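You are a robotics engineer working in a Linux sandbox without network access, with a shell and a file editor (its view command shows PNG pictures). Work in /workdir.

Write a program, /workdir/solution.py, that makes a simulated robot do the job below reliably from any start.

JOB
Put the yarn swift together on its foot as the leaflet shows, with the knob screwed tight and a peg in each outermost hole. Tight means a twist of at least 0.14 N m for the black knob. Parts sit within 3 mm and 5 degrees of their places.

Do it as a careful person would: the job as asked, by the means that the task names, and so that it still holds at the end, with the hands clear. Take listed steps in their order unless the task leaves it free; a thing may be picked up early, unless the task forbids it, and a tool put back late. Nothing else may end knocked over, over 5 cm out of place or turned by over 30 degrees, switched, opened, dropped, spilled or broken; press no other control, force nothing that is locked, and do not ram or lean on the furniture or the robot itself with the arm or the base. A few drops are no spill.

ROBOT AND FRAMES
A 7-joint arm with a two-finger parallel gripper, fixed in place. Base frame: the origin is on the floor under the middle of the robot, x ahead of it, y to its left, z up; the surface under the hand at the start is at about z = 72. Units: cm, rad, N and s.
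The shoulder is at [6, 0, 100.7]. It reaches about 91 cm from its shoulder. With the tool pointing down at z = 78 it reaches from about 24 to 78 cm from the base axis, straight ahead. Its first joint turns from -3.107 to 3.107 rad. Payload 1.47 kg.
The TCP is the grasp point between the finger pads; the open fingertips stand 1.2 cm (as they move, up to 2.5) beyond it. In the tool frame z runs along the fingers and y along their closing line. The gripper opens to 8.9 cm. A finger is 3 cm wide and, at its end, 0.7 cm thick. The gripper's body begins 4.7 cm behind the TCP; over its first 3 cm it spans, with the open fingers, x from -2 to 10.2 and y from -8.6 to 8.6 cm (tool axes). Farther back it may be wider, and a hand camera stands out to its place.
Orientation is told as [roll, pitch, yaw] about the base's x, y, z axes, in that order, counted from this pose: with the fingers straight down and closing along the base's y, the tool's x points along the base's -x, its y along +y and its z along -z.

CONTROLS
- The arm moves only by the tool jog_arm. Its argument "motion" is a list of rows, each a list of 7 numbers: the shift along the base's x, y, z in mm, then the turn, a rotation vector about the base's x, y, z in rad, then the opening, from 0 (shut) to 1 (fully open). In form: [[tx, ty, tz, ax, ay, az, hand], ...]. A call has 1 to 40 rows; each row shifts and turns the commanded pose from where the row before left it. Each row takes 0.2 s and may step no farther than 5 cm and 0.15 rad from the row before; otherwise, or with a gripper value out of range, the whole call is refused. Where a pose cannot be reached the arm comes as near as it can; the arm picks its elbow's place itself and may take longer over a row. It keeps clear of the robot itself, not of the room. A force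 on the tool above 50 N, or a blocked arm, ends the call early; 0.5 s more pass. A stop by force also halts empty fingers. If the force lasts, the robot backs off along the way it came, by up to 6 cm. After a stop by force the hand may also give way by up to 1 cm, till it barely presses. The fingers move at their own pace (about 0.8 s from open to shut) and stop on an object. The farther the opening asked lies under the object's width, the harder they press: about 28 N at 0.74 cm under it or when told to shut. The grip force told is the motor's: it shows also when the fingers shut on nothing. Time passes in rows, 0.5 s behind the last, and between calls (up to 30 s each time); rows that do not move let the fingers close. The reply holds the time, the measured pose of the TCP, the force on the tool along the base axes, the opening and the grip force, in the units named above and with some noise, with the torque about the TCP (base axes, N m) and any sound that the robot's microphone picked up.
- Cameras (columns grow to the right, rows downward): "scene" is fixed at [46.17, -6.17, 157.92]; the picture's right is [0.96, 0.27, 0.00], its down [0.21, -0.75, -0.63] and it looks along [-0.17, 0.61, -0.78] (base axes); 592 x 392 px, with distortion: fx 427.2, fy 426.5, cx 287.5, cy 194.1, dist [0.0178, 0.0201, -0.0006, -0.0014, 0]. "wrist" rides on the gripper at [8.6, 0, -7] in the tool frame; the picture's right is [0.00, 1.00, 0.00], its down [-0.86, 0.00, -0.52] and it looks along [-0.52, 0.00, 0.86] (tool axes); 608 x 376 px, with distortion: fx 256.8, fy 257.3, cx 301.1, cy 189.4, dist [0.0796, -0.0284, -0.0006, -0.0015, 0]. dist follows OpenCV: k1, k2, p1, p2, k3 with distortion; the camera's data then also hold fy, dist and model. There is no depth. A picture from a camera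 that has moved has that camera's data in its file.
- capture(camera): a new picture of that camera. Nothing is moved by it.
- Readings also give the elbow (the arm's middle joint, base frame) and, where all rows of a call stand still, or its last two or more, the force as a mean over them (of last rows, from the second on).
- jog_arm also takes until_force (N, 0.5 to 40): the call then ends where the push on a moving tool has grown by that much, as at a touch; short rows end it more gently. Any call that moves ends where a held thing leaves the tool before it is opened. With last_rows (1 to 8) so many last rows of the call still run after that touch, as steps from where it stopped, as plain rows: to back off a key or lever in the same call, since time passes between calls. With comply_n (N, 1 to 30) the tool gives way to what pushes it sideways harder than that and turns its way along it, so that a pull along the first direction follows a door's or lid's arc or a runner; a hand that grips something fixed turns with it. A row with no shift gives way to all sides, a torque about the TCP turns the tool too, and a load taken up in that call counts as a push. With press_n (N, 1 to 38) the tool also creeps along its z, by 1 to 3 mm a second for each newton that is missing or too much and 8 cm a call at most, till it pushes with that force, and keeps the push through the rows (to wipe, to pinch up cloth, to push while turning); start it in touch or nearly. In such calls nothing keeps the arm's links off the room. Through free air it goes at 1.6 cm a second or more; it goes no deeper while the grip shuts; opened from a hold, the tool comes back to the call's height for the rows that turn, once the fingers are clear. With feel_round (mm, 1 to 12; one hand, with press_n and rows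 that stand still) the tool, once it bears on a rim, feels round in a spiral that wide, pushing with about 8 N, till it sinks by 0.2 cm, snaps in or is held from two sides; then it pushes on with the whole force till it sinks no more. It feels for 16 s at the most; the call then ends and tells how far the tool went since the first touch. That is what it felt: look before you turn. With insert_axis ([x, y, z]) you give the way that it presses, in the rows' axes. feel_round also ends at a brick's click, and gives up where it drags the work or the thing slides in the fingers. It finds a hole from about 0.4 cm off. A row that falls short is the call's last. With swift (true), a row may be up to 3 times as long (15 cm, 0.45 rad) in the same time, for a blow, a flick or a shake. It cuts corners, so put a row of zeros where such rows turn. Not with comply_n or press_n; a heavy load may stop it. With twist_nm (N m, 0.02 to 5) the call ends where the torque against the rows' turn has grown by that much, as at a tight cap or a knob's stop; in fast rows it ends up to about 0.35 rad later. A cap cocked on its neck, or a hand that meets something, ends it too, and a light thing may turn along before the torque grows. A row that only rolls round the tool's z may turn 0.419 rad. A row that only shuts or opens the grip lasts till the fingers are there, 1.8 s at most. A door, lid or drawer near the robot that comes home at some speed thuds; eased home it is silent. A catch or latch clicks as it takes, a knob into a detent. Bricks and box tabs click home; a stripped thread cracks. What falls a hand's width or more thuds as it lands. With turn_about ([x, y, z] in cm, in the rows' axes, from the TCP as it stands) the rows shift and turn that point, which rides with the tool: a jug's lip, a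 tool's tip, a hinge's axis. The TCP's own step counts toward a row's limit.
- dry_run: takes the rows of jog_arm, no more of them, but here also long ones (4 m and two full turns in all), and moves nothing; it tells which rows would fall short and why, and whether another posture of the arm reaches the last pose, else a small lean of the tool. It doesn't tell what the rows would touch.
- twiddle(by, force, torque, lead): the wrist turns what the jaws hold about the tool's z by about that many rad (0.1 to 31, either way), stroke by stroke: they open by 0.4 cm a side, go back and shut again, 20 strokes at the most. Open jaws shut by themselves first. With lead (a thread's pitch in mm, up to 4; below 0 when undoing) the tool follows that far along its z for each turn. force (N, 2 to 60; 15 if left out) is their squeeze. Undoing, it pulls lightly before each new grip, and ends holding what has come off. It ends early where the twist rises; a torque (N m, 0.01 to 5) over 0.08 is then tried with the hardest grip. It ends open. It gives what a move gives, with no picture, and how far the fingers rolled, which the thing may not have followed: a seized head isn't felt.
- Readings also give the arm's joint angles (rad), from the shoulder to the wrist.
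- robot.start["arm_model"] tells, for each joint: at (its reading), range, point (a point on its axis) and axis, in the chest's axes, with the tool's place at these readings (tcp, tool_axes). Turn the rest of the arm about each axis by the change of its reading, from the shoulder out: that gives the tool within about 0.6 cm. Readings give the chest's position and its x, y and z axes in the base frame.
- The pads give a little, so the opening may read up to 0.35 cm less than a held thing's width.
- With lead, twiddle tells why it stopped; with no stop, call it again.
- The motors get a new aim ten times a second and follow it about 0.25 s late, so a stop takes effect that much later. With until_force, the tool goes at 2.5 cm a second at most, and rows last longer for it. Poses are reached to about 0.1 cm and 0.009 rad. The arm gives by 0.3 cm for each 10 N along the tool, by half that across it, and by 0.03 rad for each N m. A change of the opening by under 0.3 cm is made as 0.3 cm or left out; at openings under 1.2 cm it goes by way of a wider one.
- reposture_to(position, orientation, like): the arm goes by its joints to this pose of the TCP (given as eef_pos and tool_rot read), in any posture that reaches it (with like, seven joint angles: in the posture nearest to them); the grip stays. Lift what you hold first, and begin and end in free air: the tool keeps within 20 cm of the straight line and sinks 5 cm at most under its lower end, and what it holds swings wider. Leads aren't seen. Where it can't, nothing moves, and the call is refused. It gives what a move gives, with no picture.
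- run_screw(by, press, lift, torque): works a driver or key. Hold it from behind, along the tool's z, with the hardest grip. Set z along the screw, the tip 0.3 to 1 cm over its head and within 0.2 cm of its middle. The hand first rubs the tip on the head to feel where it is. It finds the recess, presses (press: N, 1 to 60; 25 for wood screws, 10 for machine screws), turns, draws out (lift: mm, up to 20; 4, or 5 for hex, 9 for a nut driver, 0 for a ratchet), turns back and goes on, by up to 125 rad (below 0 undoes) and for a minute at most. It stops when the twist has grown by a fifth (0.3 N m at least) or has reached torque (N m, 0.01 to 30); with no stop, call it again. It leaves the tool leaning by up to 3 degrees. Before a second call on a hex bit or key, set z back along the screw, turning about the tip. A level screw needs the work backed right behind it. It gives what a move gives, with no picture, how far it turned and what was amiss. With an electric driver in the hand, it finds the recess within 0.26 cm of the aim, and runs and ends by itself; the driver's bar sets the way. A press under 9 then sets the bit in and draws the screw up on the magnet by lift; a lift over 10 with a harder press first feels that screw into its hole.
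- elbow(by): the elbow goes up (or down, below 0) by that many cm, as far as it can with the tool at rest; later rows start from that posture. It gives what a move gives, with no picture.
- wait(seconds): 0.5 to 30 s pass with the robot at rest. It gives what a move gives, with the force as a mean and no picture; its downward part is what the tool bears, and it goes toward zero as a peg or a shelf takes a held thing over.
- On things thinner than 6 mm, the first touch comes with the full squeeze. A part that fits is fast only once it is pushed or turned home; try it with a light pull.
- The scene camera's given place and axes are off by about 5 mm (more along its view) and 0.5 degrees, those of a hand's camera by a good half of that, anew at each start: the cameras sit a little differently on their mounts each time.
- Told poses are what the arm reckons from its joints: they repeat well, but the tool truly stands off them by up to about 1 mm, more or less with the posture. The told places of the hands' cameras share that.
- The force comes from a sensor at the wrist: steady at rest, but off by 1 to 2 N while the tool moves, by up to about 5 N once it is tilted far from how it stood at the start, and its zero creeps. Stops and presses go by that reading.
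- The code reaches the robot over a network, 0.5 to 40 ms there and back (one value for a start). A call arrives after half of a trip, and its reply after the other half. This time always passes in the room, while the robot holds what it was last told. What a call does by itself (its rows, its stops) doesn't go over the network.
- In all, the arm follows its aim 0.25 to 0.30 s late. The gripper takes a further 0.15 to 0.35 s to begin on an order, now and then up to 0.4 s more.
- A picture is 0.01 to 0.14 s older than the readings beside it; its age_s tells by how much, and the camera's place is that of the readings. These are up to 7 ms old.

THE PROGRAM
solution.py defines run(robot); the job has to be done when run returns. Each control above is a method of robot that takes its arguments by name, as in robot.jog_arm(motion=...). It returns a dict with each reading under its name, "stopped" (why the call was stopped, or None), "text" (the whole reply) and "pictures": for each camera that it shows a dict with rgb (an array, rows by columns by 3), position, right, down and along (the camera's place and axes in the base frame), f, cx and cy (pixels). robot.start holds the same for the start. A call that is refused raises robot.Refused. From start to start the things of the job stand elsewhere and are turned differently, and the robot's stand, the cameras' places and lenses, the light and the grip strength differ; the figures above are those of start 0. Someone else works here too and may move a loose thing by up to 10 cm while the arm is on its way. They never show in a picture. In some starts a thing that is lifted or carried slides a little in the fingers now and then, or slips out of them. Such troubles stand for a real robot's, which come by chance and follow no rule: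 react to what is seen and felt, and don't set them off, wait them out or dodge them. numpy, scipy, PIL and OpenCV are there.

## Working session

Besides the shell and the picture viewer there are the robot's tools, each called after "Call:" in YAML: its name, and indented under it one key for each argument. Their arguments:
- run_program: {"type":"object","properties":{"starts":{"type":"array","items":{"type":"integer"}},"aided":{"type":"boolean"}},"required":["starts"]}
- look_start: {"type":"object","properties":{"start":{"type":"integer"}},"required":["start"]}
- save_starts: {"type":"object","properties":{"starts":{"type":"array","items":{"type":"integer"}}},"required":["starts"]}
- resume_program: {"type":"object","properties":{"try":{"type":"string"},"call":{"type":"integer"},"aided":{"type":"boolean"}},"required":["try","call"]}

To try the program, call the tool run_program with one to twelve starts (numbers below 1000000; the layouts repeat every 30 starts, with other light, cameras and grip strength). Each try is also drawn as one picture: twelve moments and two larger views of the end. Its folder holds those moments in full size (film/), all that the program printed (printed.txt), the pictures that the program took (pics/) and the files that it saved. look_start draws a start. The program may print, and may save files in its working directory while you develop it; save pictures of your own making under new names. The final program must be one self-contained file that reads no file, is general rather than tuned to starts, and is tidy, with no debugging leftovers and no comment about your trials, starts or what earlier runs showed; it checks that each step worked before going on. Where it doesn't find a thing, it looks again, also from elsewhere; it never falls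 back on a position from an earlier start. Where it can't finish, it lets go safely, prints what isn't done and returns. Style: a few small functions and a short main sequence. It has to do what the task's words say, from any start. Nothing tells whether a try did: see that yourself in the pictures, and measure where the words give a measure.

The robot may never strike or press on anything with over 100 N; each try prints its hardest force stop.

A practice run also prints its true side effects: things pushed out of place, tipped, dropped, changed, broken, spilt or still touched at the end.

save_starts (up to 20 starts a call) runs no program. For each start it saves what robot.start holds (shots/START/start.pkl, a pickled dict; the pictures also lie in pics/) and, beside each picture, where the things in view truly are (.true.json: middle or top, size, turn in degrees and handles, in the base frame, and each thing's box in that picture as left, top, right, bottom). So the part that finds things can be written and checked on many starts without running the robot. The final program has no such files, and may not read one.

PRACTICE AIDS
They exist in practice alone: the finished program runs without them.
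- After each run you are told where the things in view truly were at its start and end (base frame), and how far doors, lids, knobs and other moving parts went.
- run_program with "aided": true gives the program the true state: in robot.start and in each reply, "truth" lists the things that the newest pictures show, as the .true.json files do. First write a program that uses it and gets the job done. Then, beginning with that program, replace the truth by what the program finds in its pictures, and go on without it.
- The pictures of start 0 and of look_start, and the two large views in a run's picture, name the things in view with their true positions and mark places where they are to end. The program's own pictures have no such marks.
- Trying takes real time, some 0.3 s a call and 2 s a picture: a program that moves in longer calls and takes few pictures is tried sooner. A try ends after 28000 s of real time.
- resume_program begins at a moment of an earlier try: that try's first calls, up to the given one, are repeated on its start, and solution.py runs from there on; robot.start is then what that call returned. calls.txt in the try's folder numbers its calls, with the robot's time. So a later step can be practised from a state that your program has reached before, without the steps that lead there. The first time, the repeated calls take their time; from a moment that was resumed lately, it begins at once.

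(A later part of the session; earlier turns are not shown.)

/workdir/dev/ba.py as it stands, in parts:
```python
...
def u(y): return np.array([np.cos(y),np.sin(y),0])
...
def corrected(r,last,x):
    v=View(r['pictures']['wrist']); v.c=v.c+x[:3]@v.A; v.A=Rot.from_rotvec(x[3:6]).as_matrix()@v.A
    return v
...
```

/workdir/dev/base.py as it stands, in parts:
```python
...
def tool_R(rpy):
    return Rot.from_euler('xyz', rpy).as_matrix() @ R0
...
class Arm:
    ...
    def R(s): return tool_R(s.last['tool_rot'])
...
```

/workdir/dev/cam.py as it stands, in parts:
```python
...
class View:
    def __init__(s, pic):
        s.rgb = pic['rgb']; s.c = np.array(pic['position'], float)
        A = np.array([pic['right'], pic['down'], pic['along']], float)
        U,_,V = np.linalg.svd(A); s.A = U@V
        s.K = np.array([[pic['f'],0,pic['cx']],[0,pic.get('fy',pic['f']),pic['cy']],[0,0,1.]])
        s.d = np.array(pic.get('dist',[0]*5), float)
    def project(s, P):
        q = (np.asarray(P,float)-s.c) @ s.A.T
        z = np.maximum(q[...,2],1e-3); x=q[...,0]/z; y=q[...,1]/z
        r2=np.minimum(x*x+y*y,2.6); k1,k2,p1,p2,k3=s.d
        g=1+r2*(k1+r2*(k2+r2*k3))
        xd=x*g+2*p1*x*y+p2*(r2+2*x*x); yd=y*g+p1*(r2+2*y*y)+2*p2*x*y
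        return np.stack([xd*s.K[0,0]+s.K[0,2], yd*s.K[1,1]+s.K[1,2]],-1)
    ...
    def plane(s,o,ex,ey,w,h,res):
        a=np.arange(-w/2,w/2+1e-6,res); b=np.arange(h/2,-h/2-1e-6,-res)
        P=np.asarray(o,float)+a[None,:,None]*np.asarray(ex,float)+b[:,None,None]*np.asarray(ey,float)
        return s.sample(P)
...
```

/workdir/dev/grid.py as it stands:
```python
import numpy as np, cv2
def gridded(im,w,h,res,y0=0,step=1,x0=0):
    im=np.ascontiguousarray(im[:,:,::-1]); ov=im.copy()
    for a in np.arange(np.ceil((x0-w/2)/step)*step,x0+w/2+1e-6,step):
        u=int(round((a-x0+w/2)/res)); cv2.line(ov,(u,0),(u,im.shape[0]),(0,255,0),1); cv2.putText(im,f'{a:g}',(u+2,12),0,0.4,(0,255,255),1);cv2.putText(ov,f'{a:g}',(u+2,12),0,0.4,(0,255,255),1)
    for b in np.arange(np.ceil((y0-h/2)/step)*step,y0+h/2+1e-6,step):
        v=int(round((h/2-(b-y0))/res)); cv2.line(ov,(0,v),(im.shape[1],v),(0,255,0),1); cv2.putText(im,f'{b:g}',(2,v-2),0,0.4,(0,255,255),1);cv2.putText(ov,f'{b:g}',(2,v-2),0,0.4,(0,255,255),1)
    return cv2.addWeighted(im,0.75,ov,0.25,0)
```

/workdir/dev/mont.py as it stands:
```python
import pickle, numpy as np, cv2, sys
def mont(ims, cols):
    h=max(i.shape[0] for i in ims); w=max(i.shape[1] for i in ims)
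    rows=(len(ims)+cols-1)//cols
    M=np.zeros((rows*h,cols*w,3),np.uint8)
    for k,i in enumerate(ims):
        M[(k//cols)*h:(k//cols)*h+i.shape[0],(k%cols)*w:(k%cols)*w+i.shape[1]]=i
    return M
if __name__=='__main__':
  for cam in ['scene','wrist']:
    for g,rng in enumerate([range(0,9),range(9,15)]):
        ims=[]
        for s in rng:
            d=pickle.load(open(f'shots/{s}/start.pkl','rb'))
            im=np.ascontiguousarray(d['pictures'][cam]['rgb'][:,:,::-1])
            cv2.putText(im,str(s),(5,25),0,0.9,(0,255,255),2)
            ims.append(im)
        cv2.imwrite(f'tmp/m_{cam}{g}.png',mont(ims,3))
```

```bash
cd /workdir; python3 - <<'E'
import sys; sys.path.insert(0,'dev')
from ba import *; from grid import *
C=pickle.load(open('data/cal.pkl','rb'))
P=pickle.load(open('runs/015_start9/expl.pkl','rb')); ims=[]
for n,r,l in P:
    t=[t for t in r['truth'] if t['name']=='swift peg' and 72<t['centre'][2]<74][0]; print(t)
    v=corrected(r,l,C[9]); ims.append(gridded(v.plane(t['centre'],[1,0,0],[0,1,0],12,12,0.02),12,12,0.02))
cv2.imwrite('tmp/a.png',mont(ims,3))
E
```

```text
{'name': 'swift peg', 'centre': [21.2, 26.8, 72.9], 'size': [1.8, 1.8, 10.0], 'yaw': 149.0, 'tilt': 91, 'foot_top_z': [71.7, 74.1]}
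{'name': 'swift peg', 'centre': [21.2, 26.8, 72.9], 'size': [1.8, 1.8, 10.0], 'yaw': 149.0, 'tilt': 91, 'foot_top_z': [71.7, 74.1]}
{'name': 'swift peg', 'centre': [21.2, 26.8, 72.9], 'size': [1.8, 1.8, 10.0], 'yaw': 149.0, 'tilt': 91, 'foot_top_z': [71.7, 74.1]}
```

View /workdir/tmp/a.png

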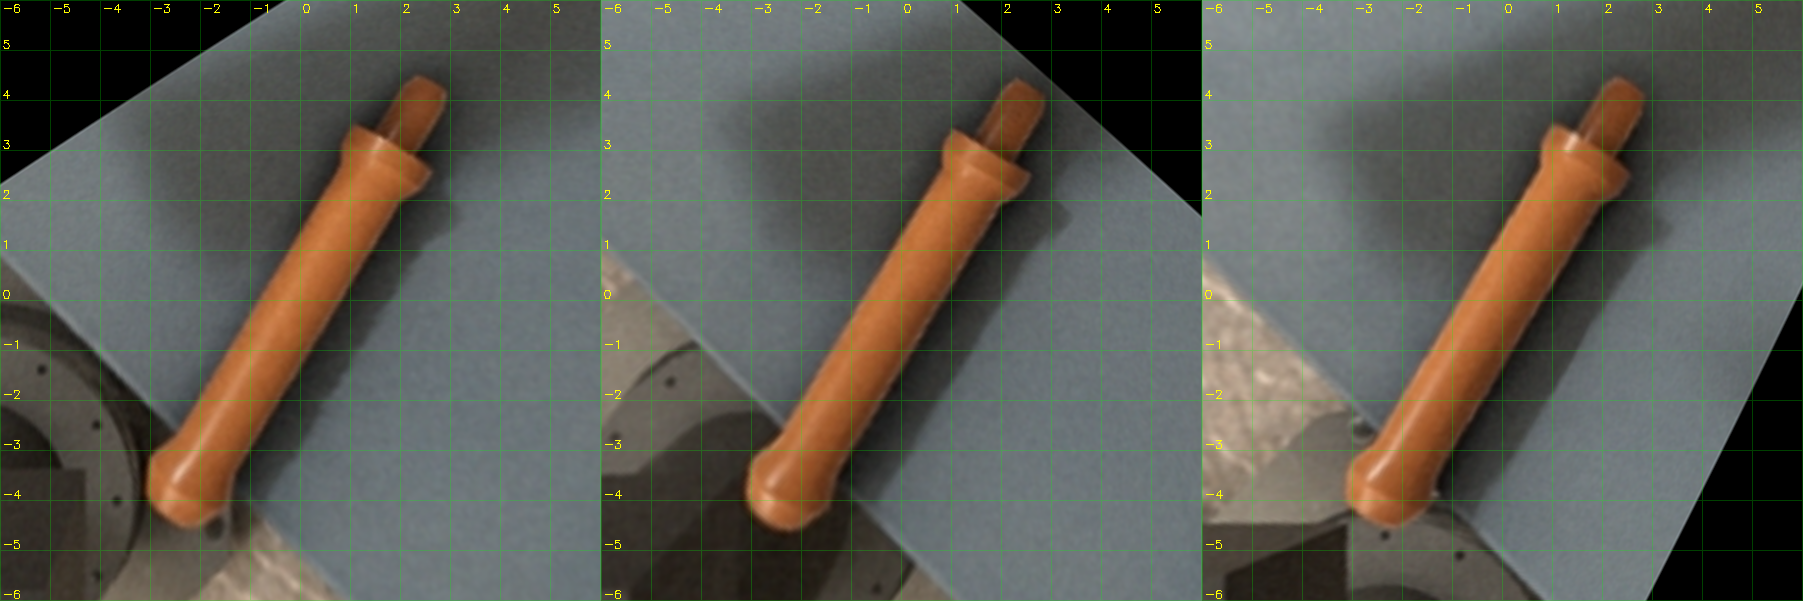

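```bash
cd /workdir
cat > dev/col.py <<'E'
from ba import *
np.set_printoptions(suppress=True,linewidth=220,precision=2)
C=pickle.load(open('data/cal.pkl','rb')); Fs=pickle.load(open('data/foot.pkl','rb'))
S={}
for s in C:
    P,T=pickle.load(open(f'data/e{s}.pkl','rb')); g=lambda n:list(T[n].values())[-1]
    pts={}
    for n in['dark swift arm','pale swift arm']:
        t=g(n); pts[n[:4]]=[np.r_[t['centre'][:2],73.8]+k*u(np.radians(t['yaw']+90)) for k in(-14.5,-11,-5,5,11)]
    c=g('brass washer')['centre']; pts['washer']=[np.r_[c[:2],73.7]+1.1*u(k) for k in range(6)]
    yb=np.radians(g('brass washer')['yaw']+90); pts['board']=[np.r_[c[:2],72.4]-4*u(yb)+k*u(yb+np.pi/2) for k in(-2,2)]
    t=g('black knob'); pts['knob']=[np.r_[t['centre'][:2],t['foot_top_z'][1]]+0.9*u(k) for k in range(6)]
    pts['peg']=[np.r_[t['centre'][:2],z] for t in T['swift peg'].values() for z in(77,81.8)]
    pts['foot']=[np.r_[Fs[s],73.6]+4.5*u(k) for k in range(6)]
    t=g('leaflet'); yl=np.radians(t['yaw']+90); pts['leaf']=[np.r_[t['centre'][:2],72.4]-9.3*u(yl)+k*u(yl+np.pi/2) for k in range(-18,19,4)]
    pts['table']=[np.r_[Fs[s],72]+9*u(k) for k in (1,2,3,4)]
    for n,r,l in P[1:]:
        v=corrected(r,l,C[s]); im=v.rgb.astype(float)+8; L=np.log(im); ch=np.dstack([L[...,0]-L[...,1],L[...,1]-L[...,2],L[...,1]])
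        w=ch[...,0]+ch[...,1]; m=(w<np.percentile(w[im[...,1]>50],8)+0.12)&(im[...,1]>50); ref=np.median(ch[m],0)
        S.setdefault('ref',[]).append(ref)
        for k,pp in pts.items():
            for p in pp:
                uv=v.project(p)
                if 5<uv[0]<600 and 5<uv[1]<225 and np.linalg.norm(p-v.c)<50: S.setdefault(k,[]).append(ch[int(round(uv[1])),int(round(uv[0]))]-ref)
for k,a in S.items():
    q=np.percentile(a,[2,10,50,90,98],axis=0); print(k.ljust(7),len(a),'RG',q[:,0],'GB',q[:,1],'G',q[:,2])
P=pickle.load(open('runs/005_start6/expl.pkl','rb'))
from grid import *
ims=[]
for n,r,l in P:
    if n in('over','g0.3','g0.0'):
        v=View(r['pictures']['wrist']); R=tool_R(l['tool_rot']); v.c=v.c+np.array([0,0,-0.6])@v.A; v.rgb=np.clip(v.rgb*2.5,0,255).astype(np.uint8)
        ims.append(gridded(v.plane(np.array(l['eef_pos'])+1.5*R[:,0]-R[:,2],R[:,1],-R[:,2],18,9,0.03),18,9,0.03,1))
cv2.imwrite('tmp/a.png',mont(ims,3))
E
python3 dev/col.py
```

```text
ref     170 RG [-0.17 -0.12 -0.06 -0.01 -0.01] GB [-0.12 -0.12 -0.04 -0.02 -0.01] G [4.56 4.66 4.78 4.88 4.97]
dark    326 RG [0.16 0.34 0.4  0.44 0.47] GB [0.11 0.28 0.37 0.43 0.46] G [-0.64 -0.52 -0.39 -0.26  0.38]
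pale    233 RG [0.16 0.21 0.25 0.28 0.29] GB [0.27 0.36 0.44 0.48 0.5 ] G [0.41 0.45 0.49 0.56 0.63]
knob    391 RG [0.08 0.1  0.13 0.16 0.18] GB [0.07 0.09 0.13 0.17 0.19] G [-1.01 -0.92 -0.71 -0.31 -0.11]
peg     369 RG [0.5  0.55 0.59 0.64 0.66] GB [0.48 0.52 0.58 0.69 0.73] G [-0.74 -0.57 -0.23 -0.09  0.02]
foot    547 RG [0.35 0.49 0.57 0.61 0.64] GB [0.21 0.43 0.54 0.62 0.66] G [-0.44 -0.29 -0.16  0.06  0.23]
table   367 RG [-0.02 -0.01  0.    0.03  0.45] GB [-0.02 -0.01 -0.    0.03  0.37] G [-0.91 -0.31  0.    0.08  0.16]
leaf    368 RG [0.06 0.11 0.13 0.15 0.33] GB [0.1  0.14 0.16 0.18 0.33] G [-0.06  0.3   0.53  0.71  0.8 ]
washer  343 RG [0.36 0.37 0.4  0.42 0.44] GB [1.05 1.12 1.21 1.31 1.38] G [-0.47 -0.4  -0.23 -0.05  0.03]
board   83 RG [0.28 0.28 0.3  0.31 0.32] GB [0.47 0.48 0.52 0.54 0.56] G [0.21 0.27 0.34 0.39 0.43]
```

View /workdir/tmp/a.png

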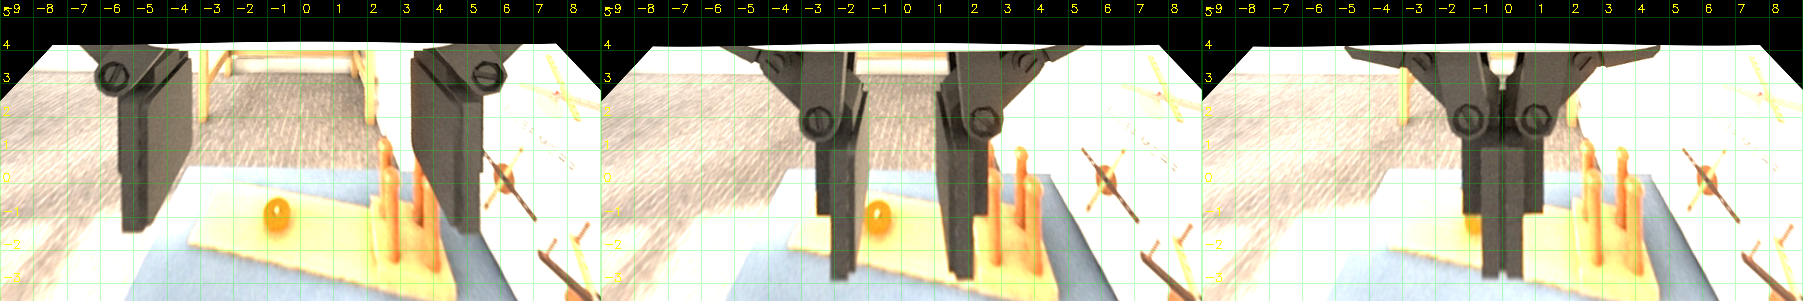

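```bash
cd /workdir; mkdir -p src; cat > src/a_head.py <<'E'
"""Put the yarn swift together: washer, dark arm, pale arm, knob, then four pegs.

The wrist camera is calibrated on the holes of the swift's arms. Every part is
found in its pictures, measured again in the fingers, set in place and checked.
Lengths are in cm, angles in rad.
"""
from dataclasses import dataclass, field
from functools import cached_property
from itertools import permutations, product

import cv2
import numpy as np
from scipy.ndimage import gaussian_filter1d, maximum_filter
from scipy.optimize import least_squares
from scipy.spatial.transform import Rotation

UP = np.array([0.0, 0.0, 1.0])
TABLE = 72.0

# The kit. Heights of seats are those of a part's underside.
ARM_HALF, ARM_WIDTH, ARM_HEIGHT, NOTCH = 18.5, 2.6, 1.8, 0.9
HOLES = np.array([-16.2, -12.7, -9.2, 0.0, 9.2, 12.7, 16.2])
PEG_LENGTH, TENON, PEG_HEAD = 10.0, 1.5, 9.3
SPINDLE_TOP = TABLE + 8.7
CROSS_TOP = TABLE + 7.5
SEAT = {"washer": TABLE + 5.2, "dark": TABLE + 5.7, "pale": TABLE + 5.7,
        "knob": TABLE + 7.6, "peg": CROSS_TOP - TENON}
PEG_IN_BLOCK = TABLE + 0.5
WIDTH = {"washer": 3.4, "dark": ARM_WIDTH, "pale": ARM_WIDTH, "knob": 3.1, "peg": 1.7}
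LEAFLET_HALF, LEAFLET_DEPTH, LEAFLET_HEIGHT = 21.0, 19.3, 26.5

# The robot.
SHOULDER = np.array([6.0, 0.0, 100.7])
FULL_OPENING = 8.88


class Trouble(Exception):
    """A step did not go as planned; the hand is safe to open or to lift."""


# ------------------------------------------------------------------ geometry

def heading(angle):
    return np.array([np.cos(angle), np.sin(angle), 0.0])


def bearing(vector):
    return np.arctan2(vector[1], vector[0])


def wrapped(angle, period=2 * np.pi):
    return (angle + period / 2) % period - period / 2


def turn(vector):
    return Rotation.from_rotvec(vector).as_matrix()


def at_height(point, z):
    return np.array([point[0], point[1], z])


def apart(a, b):
    """Distance as seen from above."""
    return np.linalg.norm((np.asarray(a) - b)[..., :2], axis=-1)


@dataclass
class Pose:
    """A place and its axes. Parts have their origin in the middle of the underside."""
    at: np.ndarray
    axes: np.ndarray = field(default_factory=lambda: np.eye(3))

    def place(self, points):
        return self.at + np.asarray(points, float) @ self.axes.T

    def local(self, points):
        return (points - self.at) @ self.axes

    def __matmul__(self, other):
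        return Pose(self.place(other.at), self.axes @ other.axes)

    def inverse(self):
        return Pose(-self.at @ self.axes, self.axes.T)

    def nudged(self, step):
        """Shifted and turned by six numbers along its own axes."""
        return self @ Pose(step[:3], turn(step[3:6]))

    def raised(self, height):
        return Pose(self.at + height * UP, self.axes)

    @property
    def angle(self):
        return bearing(self.axes[:, 0])

    @property
    def tilt(self):
        return np.arccos(np.clip(self.axes[2, 2], -1, 1))


def flat(point, angle=0.0):
    return Pose(np.array(point, float), turn(angle * UP))


def turned(*profile):
    """Surface points of a convex turned piece, from (radius, height) pairs."""
    angles = np.linspace(0, 2 * np.pi, 48, endpoint=False)
    return np.array([[r * np.cos(a), r * np.sin(a), h] for r, h in profile for a in angles])


SHAPE = {
    "foot": [turned((6.0, 0.2), (6.22, 0.9), (6.1, 1.4))],
    "washer": [turned((1.7, 0.0), (1.7, 0.5))],
    "knob": [turned((1.53, 0.25), (1.53, 1.5), (1.3, 1.85))],
    "peg": [turned((0.88, 1.5), (0.82, 1.9), (0.68, 2.3)), turned((0.68, 2.0), (0.68, 9.0)),
            turned((0.68, 8.6), (0.88, PEG_HEAD), (0.5, PEG_LENGTH))],
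}


def hole_points(kind):
    """Middles of the holes on an arm's upper side."""
    points = np.c_[HOLES, 0 * HOLES, np.full(len(HOLES), ARM_HEIGHT)]
    points[HOLES == 0, 2] -= NOTCH if kind == "dark" else 0
    return points


def fingertip(width):
    """How far the fingertips stand beyond the TCP at an opening."""
    return np.sqrt(5.5 ** 2 - (width / 2 - 0.9) ** 2) - 3.0


def finger_boxes(width):
    """The fingers as boxes in the tool frame, each a list of (low, high) for x, y and z."""
    tip = fingertip(width)
    sections = [(0.7, 0.0, 1.9), (1.2, 1.9, 4.2), (2.0, 4.2, 5.6), (4.2, 5.6, 7.2)]
    return [[(-1.5, 1.5), (side * width / 2, side * (width / 2 + thick)), (tip - to, tip - start)]
            for side in (-1, 1) for thick, start, to in sections]


def leaflet_corners(leaflet):
    """The leaflet's pose lies on the middle of its lower edge, with x pointing behind it."""
    return leaflet.place([[depth, side * (LEAFLET_HALF + 0.5), z] for side in (-1, 1)
                          for depth, z in ((0, 0), (LEAFLET_DEPTH, LEAFLET_HEIGHT), (LEAFLET_DEPTH, 0))])


E
cat > src/b_view.py <<'E'
# ------------------------------------------------------------------ pictures

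def ramp(values, low, high):
    return np.clip((values - low) / (high - low), 0, 1)


class View:
    """One picture with its camera. Colours are logarithms, counted from the table's blue."""

    def __init__(self, picture, mount=np.zeros(6)):
        left, _, right = np.linalg.svd(np.c_[picture["right"], picture["down"], picture["along"]])
        self.told = Pose(np.array(picture["position"], float), left @ right)
        self.camera = self.told.nudged(mount)
        self.focal = np.array([picture["f"], picture.get("fy", picture["f"])])
        self.middle = np.array([picture["cx"], picture["cy"]]) - 0.5
        self.lens = np.array(picture.get("dist", np.zeros(5)), float)
        self.rgb = cv2.GaussianBlur(np.asarray(picture["rgb"], np.float32), (0, 0), 0.6)
        self.seen = np.ones(self.rgb.shape[:2], np.float32)

    @cached_property
    def colour(self):
        red, green, blue = np.moveaxis(np.log(self.rgb + 8), 2, 0)
        warm, lit = red - blue, self.rgb[..., 1] > 45
        table = lit & (warm < np.percentile(warm[lit], 3) + 0.12)
        shades = {"red": red - green, "yellow": green - blue, "warm": warm, "light": green, "wood": red}
        return {name: shade - np.median(shade[table]) for name, shade in shades.items()}

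    def shade(self, name):
        """A colour channel, or how much each pixel looks like a material (0 to 1)."""
        c = self.colour
        if name not in c:
            neutral = ramp(c["warm"], 0.08, 0.16) * ramp(c["warm"], 0.6, 0.45)
            c[name] = {
                "table": lambda: ramp(c["warm"], 0.2, 0.1),
                "white": lambda: neutral * ramp(c["light"], 0.05, 0.3),
                "black": lambda: neutral * ramp(c["light"], -0.1, -0.4),
                "orange": lambda: ramp(c["red"], 0.42, 0.54),
                "gold": lambda: ramp(c["yellow"] - c["red"], 0.35, 0.6),
                "timber": lambda: ramp(c["warm"], 0.3, 0.55),
                "darkness": lambda: -c["light"],
            }[name]()
        return c[name]

    def project(self, points, camera=None):
        inside = (camera or self.camera).local(points)
        xy = inside[..., :2] / np.maximum(inside[..., 2:], 0.1)
        x, y = xy[..., :1], xy[..., 1:]
        k1, k2, p1, p2, k3 = self.lens
        r2 = np.minimum(x * x + y * y, 2.6)
        bent = xy * (1 + r2 * (k1 + r2 * (k2 + r2 * k3)) + 2 * np.clip(p1 * y + p2 * x, -0.1, 0.1))
        return (bent + r2 * [p2, p1]) * self.focal + self.middle

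    def read(self, image, pixels):
        pixels = np.asarray(pixels, np.float32)
        flat_pixels = pixels.reshape(-1, pixels.shape[-2], 2)
        values = cv2.remap(image, flat_pixels[..., 0], flat_pixels[..., 1], cv2.INTER_LINEAR)
        return values.reshape(pixels.shape[:-1] + image.shape[2:])

    def sample(self, names, points):
        """The named shades at these points of the room, then whether they are in sight."""
        pixels = self.project(points)
        return [self.read(image, pixels) for image in [*map(self.shade, names), self.seen]]

    def hide(self, corners):
        """Leave out what a convex body covers."""
        pairs = np.array(list(permutations(corners, 2)))
        points = np.vstack([pairs[:, 0] * t + pairs[:, 1] * (1 - t) for t in np.linspace(0.5, 1, 8)])
        points = points[self.camera.local(points)[:, 2] > 1.5]
        if len(points) > 2:
            hull = cv2.convexHull(self.project(points).astype(np.int32))
            cv2.fillConvexPoly(self.seen, hull, 0)
            cv2.polylines(self.seen, [hull], True, 0, 5)


def floor_grid(middle, half, step, z):
    ticks = np.arange(-half, half + step / 2, step)
    x, y = np.meshgrid(ticks + middle[0], ticks + middle[1])
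    return np.dstack([x, y, np.full_like(x, z)])


def ring_mean(image, inner, outer, step):
    reach = int(outer / step)
    radius = step * np.hypot(*np.mgrid[-reach:reach + 1, -reach:reach + 1])
    kernel = ((radius >= inner) & (radius <= outer)).astype(np.float32)
    return cv2.filter2D(image, -1, kernel / kernel.sum())


def peaks(score, grid, least, spacing):
    """(score, point) of the local maxima, best first, no two of them closer than spacing."""
    found = []
    rows, columns = np.nonzero((score > least) & (score == maximum_filter(score, 5)))
    for row, column in sorted(zip(rows, columns), key=lambda index: -score[index])[:400]:
        if all(apart(grid[row, column], point) > spacing for _, point in found):
            found.append((score[row, column], grid[row, column]))
    return found


def edge_offsets(profiles, ticks):
    """Where each profile falls most steeply, and how steeply."""
    slope = -gaussian_filter1d(profiles, 3, axis=-1, order=1, mode="nearest")
    steepest = slope.max(-1, keepdims=True)
    near = abs(np.arange(len(ticks)) - slope.argmax(-1)[..., None]) <= 8
    weight = np.clip(slope - 0.6 * steepest, 0, None) * near + 1e-12
    return (weight * ticks).sum(-1) / weight.sum(-1), steepest[..., 0] / (ticks[1] - ticks[0])


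# ------------------------------------------------------------------ measuring

OUTLINE_SHADE = {"foot": ("warm", 0.08), "washer": ("yellow", 0.06),
                 "knob": ("darkness", 0.05), "peg": ("red", 0.025)}


def outline(view, kind, pose):
    """Points of a turned part, in its own frame, that form its outline, with the normals there."""
    hulls, points, normals = [], [], []
    for piece in SHAPE[kind]:
        pixels = view.project(pose.place(piece)).astype(np.float32)
        order = cv2.convexHull(pixels, returnPoints=False)[:, 0]
        hulls.append((piece[order], pixels[order]))
    for corners, pixels in hulls:
        side = np.roll(pixels, -1, 0) - pixels
        length = np.linalg.norm(side, axis=1) + 1e-6
        ends = np.cumsum(length)
        marks = np.linspace(0, ends[-1], int(np.clip(ends[-1] / 2, 12, 200)), endpoint=False)
        k = np.searchsorted(ends, marks, "right")
        share = 1 - ((ends[k] - marks) / length[k])[:, None]
        free = [all(cv2.pointPolygonTest(other, tuple(pixel), True) < -0.5
                    for _, other in hulls if other is not pixels) for pixel in pixels[k] + share * side[k]]
        points.append((corners[k] + share * (np.roll(corners, -1, 0)[k] - corners[k]))[free])
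        normals.append((side[k, ::-1] * [1, -1] / length[k, None])[free])
    return np.vstack(points), np.vstack(normals)


def outline_marks(view, kind, pose, reach):
    """Edges found within reach of a part's outline: (points, normals, pixels, how many were sought)."""
    points, normals = outline(view, kind, pose)
    pixels = view.project(pose.place(points))
    span = max(2.5, reach * view.focal[0] / np.linalg.norm(pose.at - view.camera.at))
    inside = np.all((pixels > span) & (pixels < np.array(view.seen.shape[::-1]) - span - 1), axis=1)
    points, normals, pixels = points[inside], normals[inside], pixels[inside]
    if not len(points):
        return points, normals, pixels, 0
    name, least = OUTLINE_SHADE[kind]
    ticks = np.arange(-span, span, 0.25)
    profiles = view.read(view.shade(name), pixels[:, None] + ticks[:, None] * normals[:, None])
    offsets, steepness = edge_offsets(profiles, ticks)
    good = steepness > least
    return points[good], normals[good], (pixels + offsets[:, None] * normals)[good], len(points)


def centre_hole(view, point, axes=np.eye(3)):
    """The exact middle of the hole near a point, in the plane of axes; None if it is not round."""
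    rim = np.array([heading(a) for a in np.linspace(0, 2 * np.pi, 32, endpoint=False)])
    ticks = np.arange(0.12, 0.8, 0.0125)
    design = np.c_[rim[:, :2], np.ones(len(rim))]
    for _ in range(3):
        pixels = view.project(point + (rim @ axes.T)[:, None] * ticks[:, None])
        if view.read(view.seen, pixels).min() < 0.5:
            return None
        radii, _ = edge_offsets(-view.read(view.rgb[..., 0].copy(), pixels), ticks)
        good = np.ones(len(rim), bool)
        for limit in (0.1, 0.06, 0.06):
            circle = np.linalg.lstsq(design[good], radii[good], rcond=None)[0]
            good = abs(design @ circle - radii) < limit
        point = point + axes[:, :2] @ circle[:2]
    return point if good.mean() > 0.75 and 0.3 < circle[2] < 0.56 else None


def hole_scores(view, grid, step):
    """How much each point of a grid looks like a hole in wood, and how light the wood is."""
    wood, timber, seen = view.sample(["wood", "timber"], grid)
    around = ring_mean(wood, 0.65, 1.0, step)
    uneven = np.sqrt(np.abs(ring_mean(wood * wood, 0.65, 1.0, step) - around ** 2))
    score = around - ring_mean(wood, 0, 0.3, step) - uneven
    fits = (ring_mean(timber, 0.65, 1.0, step) > 0.4) & (ring_mean(seen, 0, 1.0, step) > 0.98)
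    return score * fits, around


def hole_marks(view, kind, pose, reach):
    """Holes found within reach of those of an arm, in the form of outline_marks."""
    points, pixels, sought = [], [], 0
    patch = floor_grid((0, 0), reach + 1.0, 0.1, 0.0)
    for hole in hole_points(kind):
        sight = view.camera.at - pose.place(hole)
        if (sight @ pose.axes[:, 2] < 0.55 * np.linalg.norm(sight) or np.linalg.norm(sight) > 52
                or view.sample([], pose.place([hole]))[0][0] < 1):
            continue
        sought += 1
        grid = pose.place(hole + patch)[10:-10, 10:-10]
        score = hole_scores(view, pose.place(hole + patch), 0.1)[0][10:-10, 10:-10]
        middle = centre_hole(view, grid.reshape(-1, 3)[score.argmax()], pose.axes) if score.max() > 0.1 else None
        if middle is not None:
            points += [hole, hole]
            pixels += [view.project(middle)] * 2
    normals = np.tile(np.eye(2), (len(points) // 2, 1))
    return np.reshape(points, (-1, 3)), normals, np.reshape(pixels, (-1, 2)), 2 * sought


def misfit(view, pose, marks, camera=None):
    points, normals, pixels, _ = marks
    return ((view.project(pose.place(points), camera) - pixels) * normals).sum(1)


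def measure(kind, pose, views, slack, reach=0.8):
    """Fit a part to its edges or holes. slack gives how far each of its six freedoms may be off.

    Returns the pose and the share of the sought marks that agree with it.
    """
    is_arm = kind in ("dark", "pale")
    find, weight = (hole_marks, 3.0) if is_arm else (outline_marks, 0.7)
    scale = np.r_[slack, 0.0 if is_arm else 0.7]
    guess = np.zeros(7)
    for search in (reach, reach / 2, 0.15) if is_arm else (reach, reach, reach / 2, 0.15, 0.12):
        marks = [find(view, kind, pose.nudged(guess * scale), search) for view in views]
        if sum(len(m[0]) for m in marks) < 2:
            return pose, 0.0

        def errors(x):
            moved = pose.nudged(x * scale)
            return np.concatenate([misfit(v, moved, m) + x[6] * scale[6] for v, m in zip(views, marks)])

        soft = 0.4 + 6 * (search - 0.12)
        guess = least_squares(lambda x: np.r_[weight * soft * np.arctan(errors(x) / soft), x], guess).x
    return pose.nudged(guess * scale), np.sum(abs(errors(guess)) < 1.0) / sum(m[3] for m in marks)


def calibrate(views, arms):
    """The camera's error on its mount, from the arms' holes seen from several sides; and the misfit."""
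    slide = np.array([1, 1, 0, 0, 0, 1.0])
    guess = np.zeros(6 + 6 * len(arms))

    def placed(x):
        return {kind: pose.nudged(step * slide) for (kind, pose), step in zip(arms.items(), x[6:].reshape(-1, 6))}

    for reach in (1.4, 0.4):
        marks = [(view, kind, hole_marks(view, kind, pose, reach))
                 for view in views for kind, pose in placed(guess).items()]

        def errors(x):
            poses = placed(x)
            return np.concatenate([misfit(v, poses[k], m, v.told.nudged(x[:6])) for v, k, m in marks])

        guess = least_squares(lambda x: np.r_[errors(x), 0.3 * x[:3], 15 * x[3:6], 0.01 * x[6:]],
                              guess, loss="soft_l1", f_scale=0.3).x
        for view in views:
            view.camera = view.told.nudged(guess[:6])
    left = abs(errors(guess))
    return guess[:6], np.percentile(left, 85) if len(left) > 60 else np.inf


E
cat > src/c_find.py <<'E'
# ------------------------------------------------------------------ finding

def find_foot(view):
    """The orange disc on the blue table, or None."""
    step = 0.5
    grid = floor_grid((10, 0), 85, step, TABLE + 1.2)
    warm, table, seen = view.sample(["warm", "table"], grid)
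    warm = np.minimum(warm, 1.0)
    score = ring_mean(warm * seen, 0, 5.5, step) - ring_mean(warm, 7, 9, step)
    found = peaks(score * (ring_mean(table * seen, 7, 11, step) > 0.25), grid, 0.5, 10)
    return flat(at_height(found[0][1], TABLE)) if found else None


def find_leaflet(views, foot):
    """The leaflet's lower edge: a white border of known length that faces the foot. Or None."""
    step, best, found = 0.4, 0.4, None
    across, deep = np.meshgrid(np.arange(-45, 45, step), np.arange(7, 40, step))
    points = np.dstack([deep, across, 0 * deep])
    for angle in bearing(foot.at - SHOULDER) + np.radians(np.arange(-60, 61, 1.5)):
        frame = flat(foot.at, angle)
        white, seen = np.sum([v.sample(["white"], frame.place(points)) for v in views], axis=0)
        white = cv2.blur(white / np.maximum(seen, 1), (int(2 * LEAFLET_HALF / step), 2))
        score = white[3:] - white[:-3]
        if score.max() > best:
            best = score.max()
            found = flat(frame.place(points[1:-2].reshape(-1, 3)[score.argmax()]), angle)
    return found


def find_arm(kind, views, foot, z=TABLE):
    """The arm with its underside at height z, by the pattern of its holes. Or None."""
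    grid = floor_grid(foot.at, 55, 0.12, z + ARM_HEIGHT)
    bar = np.array([[x, y, ARM_HEIGHT] for x in np.arange(-18, 18.1, 1.0) for y in (-0.8, 0.8)])
    guesses = []
    for view in views:
        score, wood = hole_scores(view, grid, 0.12)
        right_tone = (wood > 0.42) if kind == "pale" else (wood < 0.42)
        holes = np.array([point for _, point in peaks(score * right_tone, grid, 0.2, 1.5)[:40]])
        for first, second in permutations(holes, 2):
            for inner, outer in ((4, 5), (5, 6), (4, 6)):
                if abs(apart(first, second) - HOLES[outer] + HOLES[inner]) < 0.4:
                    angle = bearing(second - first)
                    pose = flat(at_height(first - HOLES[inner] * heading(angle), z), angle)
                    hits = np.sum(apart(pose.place(hole_points(kind))[:, None], holes).min(1) < 0.6)
                    timber, seen = np.sum([v.sample(["timber"], pose.place(bar)) for v in views], axis=0)
                    guesses.append((hits + 12 * timber.sum() / max(seen.sum(), 1), pose))
    score, pose = max(guesses, key=lambda guess: guess[0], default=(0, None))
    return pose if score > 11.5 else None


def find_discs(kind, views, foot):
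    """Places where the washer or the knob seems to lie, the likeliest first."""
    step, name, z = 0.25, {"washer": "gold", "knob": "black"}[kind], {"washer": 1.0, "knob": 1.3}[kind]
    grid = floor_grid(foot.at, 50, step, TABLE + z)
    scores = []
    for view in views:
        shade, table, seen = view.sample([name, "table"], grid)
        score = ring_mean(shade * seen, 0, 1.4, step) - ring_mean(shade, 2.4, 3.2, step)
        scores.append(score * (ring_mean(table * seen, 0, 8, step) > 0.15))
    score = 0.7 * np.max(scores, axis=0) + 0.3 * np.mean(scores, axis=0)
    return [flat(at_height(point, TABLE + 0.4)) for _, point in peaks(score, grid, 0.3, 3)]


def find_standing_pegs(views, foot):
    """Pegs in their block: places whose whole upright line looks orange from every side."""
    heights = PEG_IN_BLOCK + np.linspace(2.3, 9.7, 7)
    grid = floor_grid(foot.at, 36, 0.2, PEG_IN_BLOCK)
    orange, seen = np.sum([view.sample(["orange"], grid + (z - PEG_IN_BLOCK) * UP)
                           for view in views for z in heights], axis=0)
    score = cv2.GaussianBlur(orange / np.maximum(seen, 2 * len(heights)), (0, 0), 1.5)
    return [flat(point) for _, point in peaks(score * (apart(grid, foot.at) > 8), grid, 0.6, 2.8)]


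E
sed -i 's/        return \[self.read(image, pixels) for image in \[\*map(self.shade, names), self.seen\]\]/        seen = self.read(self.seen, pixels)\n        return [self.read(self.shade(name), pixels) * seen for name in names] + [seen]/; s/"""The named shades at these points of the room, then whether they are in sight."""/"""The named shades at these points of the room (0 where hidden), then whether they are seen."""/' src/b_view.py
sed -i 's/warm \* seen/warm/; s/table \* seen/table/g; s/shade \* seen/shade/; s/warm, table, seen = /warm, table, _ = /; s/shade, table, seen = /shade, table, _ = /' src/c_find.py
cat > dev/lib.py <<'E'
import glob, pickle, time, sys
exec(''.join(open(f).read() for f in sorted(glob.glob('/workdir/src/*.py'))))
sys.path.insert(0,'/workdir/dev')
from mont import mont
np.set_printoptions(suppress=True,linewidth=220,precision=2)
def tool_of(l): return Pose(np.array(l['eef_pos']),Rotation.from_euler('xyz',l['tool_rot']).as_matrix()@np.diag([-1.,1,-1]))
def mkview(r,l,mount=np.zeros(6),leaf=None):
    v=View(r['pictures']['wrist'],mount)
    for b in finger_boxes(l['gripper_width']): v.hide(tool_of(l).place(list(product(*b))))
    if leaf is not None: v.hide(leaflet_corners(leaf))
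    return v
E
cat > dev/t1.py <<'E'
from lib import *
for s in range(15):
    d=pickle.load(open(f'shots/{s}/start.pkl','rb')); f=[find_foot(View(p)) for p in d['pictures'].values()]; print(s,[None if x is None else x.at[:2].tolist() for x in f],end='; ')
print()
Fs=pickle.load(open('data/foot.pkl','rb'))
for s in [0,1,3,4,5,8,9,12,13,14]:
    t0=time.time()
    P,T=pickle.load(open(f'data/e{s}.pkl','rb')); g=lambda n:list(T[n].values())[-1]; D={n:(r,l) for n,r,l in P}
    sv=['survey0','survey1','survey2']
    V=[mkview(*D[n]) for n in sv]; foot=find_foot(V[0]); leaf=find_leaflet(V,foot)
    t=g('leaflet'); tl=flat(t['centre'],np.radians(t['yaw']+90)); 
    V=[mkview(*D[n],leaf=leaf) for n in sv+['dark swift arm2','dark swift arm3','dark swift arm0']]
    arms={k:find_arm(k,V[:3],foot) for k in('dark','pale')}
    mount,q=calibrate(V,arms)
    print(s,'leaf',tl.local(leaf.at)[:2],round(np.degrees(leaf.angle-tl.angle),1),'mount',mount[:3],np.degrees(mount[3:]),round(q,2),'t',round(time.time()-t0,1))
    W=lambda *n:[mkview(*D[k],mount,leaf) for k in n]
    V=W(*sv); o=[]
    f,q=measure('foot',foot,V,[1,1,0,0,0,0],1.2); o+=['foot',f.at[:2]-Fs[s],round(q,2)]
    f,q=measure('foot',f,W('foot0','foot1','foot2'),[1,1,0,0,0,0],.5); o+=[f.at[:2]-Fs[s],round(q,2)]
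    for k in arms:
        t=g(k+' swift arm'); p,q=measure(k,arms[k],W(k+' swift arm0',k+' swift arm1'),[1,1,0,0,0,.05]); o+=[k,p.at[:2]-t['centre'][:2],round(np.degrees(wrapped(p.angle-np.radians(t['yaw']+90),np.pi)),1),round(q,2)]
    print('    ',*o); o=[]
    for k,n in(('washer','brass washer'),('knob','black knob')):
        c=find_discs(k,V,foot); t=g(n); tr=np.r_[t['centre'][:2],t['foot_top_z'][0]]
        p,q=measure(k,c[0],V,[1,1,1,0,0,0],1.0); p2,q2=measure(k,p,W(k)+V[:1],[1,1,1,0,0,0],.5); o+=[k,len(c),p.at-tr,round(q,2),p2.at-tr,round(q2,2)]
    print('    ',*o); o=[]
    tp=np.array([t['centre'] for t in T['swift peg'].values()])
    for p in find_standing_pegs(V,foot):
        p2,q=measure('peg',p,W('pegs0'),[.3,.3,0,0,0,0],.4); tr=tp[apart(tp,p.at).argmin()]; o+=[(p.at-tr)[:2],(p2.at-tr)[:2],round(q,2),'|']
    print('    ',*o)
E
python3 dev/t1.py
```

```text
0 [[32.0, 48.0], [31.0, 47.5]]; 1 [[42.0, 51.0], [41.0, 51.0]]; 2 [[37.5, 47.0], [38.0, 48.0]]; 3 [[49.0, 36.5], [48.5, 37.5]]; 4 [[36.5, 41.5], [36.5, 41.0]]; 5 [[46.0, 47.5], [44.5, 47.5]]; 6 [[37.0, 40.5], [37.0, 41.0]]; 7 [[34.0, 37.0], [34.0, 37.5]]; 8 [[42.5, 43.5], [42.0, 44.5]]; 9 [[30.5, 40.0], [30.5, 40.5]]; 10 [[48.0, 37.5], [48.0, 36.5]]; 11 [[34.5, 44.0], [34.0, 44.0]]; 12 [[38.0, 45.5], [41.5, 28.5]]; 13 [[39.0, 33.5], [37.5, 33.5]]; 14 [[48.5, 38.0], [48.0, 37.0]]; 
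0 leaf [-9.45 -1.22] 0.2 mount [0.17 0.   0.23] [ 0.2  -0.03 -0.25] 0.15 t 1.9
     foot [0.01 0.01] 0.99 [0.01 0.01] 0.99 dark [-0.    0.09] 0.0 1.0 pale [-0.01  0.08] 0.1 1.0
     washer 1 [ 0.01 -0.01 -0.07] 1.0 [ 0.02 -0.01 -0.03] 0.96 knob 10 [0.06 0.04 0.15] 0.97 [0.1  0.09 0.31] 0.98
     [-0.4  0.6] [-0.4   0.59] 0.03 | [-0.5  0.5] [-0.01  0.04] 0.8 | [ 0.  -0.2] [-0.03  0.02] 0.8 |
1 leaf [-9.36  3.02] 1.8 mount [ 0.08 -0.14 -0.23] [ 0.05  0.33 -0.19] 0.17 t 1.8
     foot [0.05 0.05] 0.99 [-0.01  0.01] 0.99 dark [-0.04  0.04] -0.3 1.0 pale [-0.02  0.09] 0.2 0.9
     washer 1 [ 0.02  0.02 -0.09] 1.0 [-0.07 -0.03 -0.12] 0.95 knob 11 [0.02 0.05 0.23] 0.93 [0.04 0.03 0.26] 0.99
     [-1.  1.] [-1.  1.] 0.0 | [0. 0.] [-0.08  0.02] 0.88 |
3 leaf [-9.32  1.42] -1.3 mount [-0.03 -0.13  0.17] [-0.25 -0.32 -0.21] 0.14 t 1.9
     foot [ 0.02 -0.03] 0.99 [0.   0.01] 0.98 dark [ 0.03 -0.02] 0.4 1.0 pale [-0.02 -0.01] 0.4 1.0
     washer 1 [ 0.04 -0.04 -0.01] 1.0 [ 0.05  0.01 -0.01] 0.98 knob 13 [-0.   -0.05  0.09] 0.95 [0.06 0.02 0.27] 0.98
     [ 0.  -0.2] [-0.07 -0.04] 1.0 | [ 0.  -0.1] [-0.05 -0.03] 1.0 | [-0.1  0. ] [-0.02 -0.04] 0.86 | [-0.1  0. ] [-0.01  0.06] 0.74 |
4 leaf [-9.47  1.44] 0.4 mount [-0.15 -0.05  0.08] [-0.17  0.12  0.43] 0.19 t 1.8
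     foot [-0.01 -0.02] 0.96 [-0.03  0.02] 0.98 dark [-0.17 -0.05] 0.2 0.88 pale [-0.19 -0.06] -0.5 1.0
     washer 1 [-0.2   0.    0.02] 1.0 [-0.15  0.   -0.14] 1.0 knob 12 [-0.16  0.03  0.19] 0.89 [-0.06  0.12  0.43] 0.89
     [-0.3  0. ] [-0.17 -0.01] 0.73 | [-0.2  0. ] [-0.07 -0.01] 0.76 | [-0.1  0. ] [-0.14  0.  ] 0.8 | [-0.3  0. ] [-0.14  0.02] 0.81 |
5 leaf [-9.19  1.8 ] 1.4 mount [ 0.14  0.08 -0.07] [-0.02 -0.05 -0.24] 0.14 t 1.8
     foot [0.04 0.03] 0.99 [0.   0.01] 0.95 dark [0.11 0.08] 0.4 0.88 pale [0.02 0.06] -0.4 1.0
     washer 1 [ 0.14  0.01 -0.18] 1.0 [ 0.03 -0.01 -0.16] 1.0 knob 12 [ 0.05  0.01 -0.01] 0.97 [0.03 0.02 0.07] 0.91
     [0.1 0.1] [0.05 0.07] 0.87 | [0.1 0.1] [0.06 0.04] 0.8 | [ 0.1 -0.1] [ 0.01 -0.02] 0.77 | [0.2 0.1] [ 0.11 -0.02] 0.81 |
8 leaf [-9.07  1.3 ] -0.3 mount [-0.1  -0.07  0.39] [ 0.07  0.   -0.27] 0.13 t 1.8
     foot [-0.03 -0.02] 0.97 [-0.01  0.01] 0.97 dark [-0.02 -0.05] -0.1 1.0 pale [-0.05 -0.05] 0.3 1.0
     washer 1 [ 0.02 -0.07 -0.03] 1.0 [ 0.02 -0.11 -0.04] 0.97 knob 16 [ 0.03 -0.11  0.05] 0.98 [ 0.02 -0.03  0.26] 0.95
     [-0.5  0.5] [-0.58  0.44] 0.04 | [-0.3  0.3] [-0.03 -0.02] 0.89 | [-0.1 -0.1] [-0.09 -0.06] 0.83 | [-0.1 -0.1] [-0.04 -0.07] 0.89 |
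9 leaf [-9.77  1.33] 0.5 mount [-0.08  0.04 -0.63] [-0.18 -0.26  0.13] 0.13 t 1.8
     foot [ 0.01 -0.01] 0.99 [-0.02  0.03] 1.0 dark [0.01 0.06] -0.5 1.0 pale [0.01 0.01] 0.3 1.0
     washer 1 [-0.02 -0.03  0.04] 1.0 [ 0.03 -0.04 -0.07] 0.99 knob 16 [-0.06 -0.04  0.18] 1.0 [-0.07 -0.02  0.03] 0.94
     [-0.4  0.3] [ 0.02 -0.03] 0.83 | [-0.4  0.2] [0.01 0.  ] 0.78 | [-0.1 -0.1] [-0.08 -0.02] 0.82 | [-0.1 -0.2] [-0.06  0.02] 0.78 |
12 leaf [-9.96 -0.28] 0.0 mount [-0.1   0.08 -0.59] [-0.15  0.05  0.24] 0.16 t 1.8
     foot [-0.01 -0.05] 0.98 [0.   0.01] 0.98 dark [-0.04 -0.09] -0.3 0.88 pale [ 0.05 -0.09] -0.0 0.91
     washer 1 [-0.1  -0.14  0.07] 1.0 [-0.05 -0.15 -0.08] 1.0 knob 11 [-0.15 -0.1   0.2 ] 0.94 [-0.13 -0.12  0.09] 0.8
     [ 0.  -0.1] [ 0.02 -0.  ] 0.76 | [ 0.  -0.2] [-0.09 -0.13] 0.86 | [-0.2 -0.2] [-0.08 -0.05] 0.79 | [-0.1 -0.1] [-0.06 -0.14] 0.75 |
13 leaf [-9.72 -0.6 ] 0.8 mount [ 0.14  0.26 -0.3 ] [ 0.27  0.02 -0.47] 0.13 t 1.8
     foot [0.07 0.03] 0.99 [0.02 0.01] 0.95 dark [-0.03 -0.  ] 0.6 1.0 pale [-0.01 -0.1 ] 0.2 1.0
     washer 1 [ 0.08 -0.09 -0.08] 1.0 [ 0.   -0.07 -0.01] 0.99 knob 18 [-0.07 -0.06  0.1 ] 1.0 [-0.02 -0.08  0.29] 0.97
     [-0.1  0.2] [-0.04  0.01] 0.8 | [0.1 0. ] [-0.03 -0.  ] 0.97 | [-0.1  0. ] [-0.1  -0.06] 0.96 | [-0.1  0.2] [-0.06 -0.04] 0.81 |
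14 leaf [-9.53  0.17] 0.6 mount [-0.05  0.14  0.43] [-0.15  0.02  0.21] 0.13 t 1.9
     foot [0.03 0.01] 0.99 [0.   0.02] 0.98 dark [ 0.06 -0.  ] -0.3 1.0 pale [ 0.1  -0.04] -0.1 1.0
     washer 1 [ 0.01 -0.1  -0.13] 1.0 [-0.01 -0.02  0.05] 0.96 knob 12 [-0.04 -0.04  0.17] 0.98 [ 0.02 -0.04  0.21] 0.98
     [-0.1  0.1] [-0.02 -0.08] 0.8 | [ 0.  -0.2] [-0.04 -0.08] 0.96 | [-0.3 -0.2] [-0.07 -0.02] 0.89 |
```

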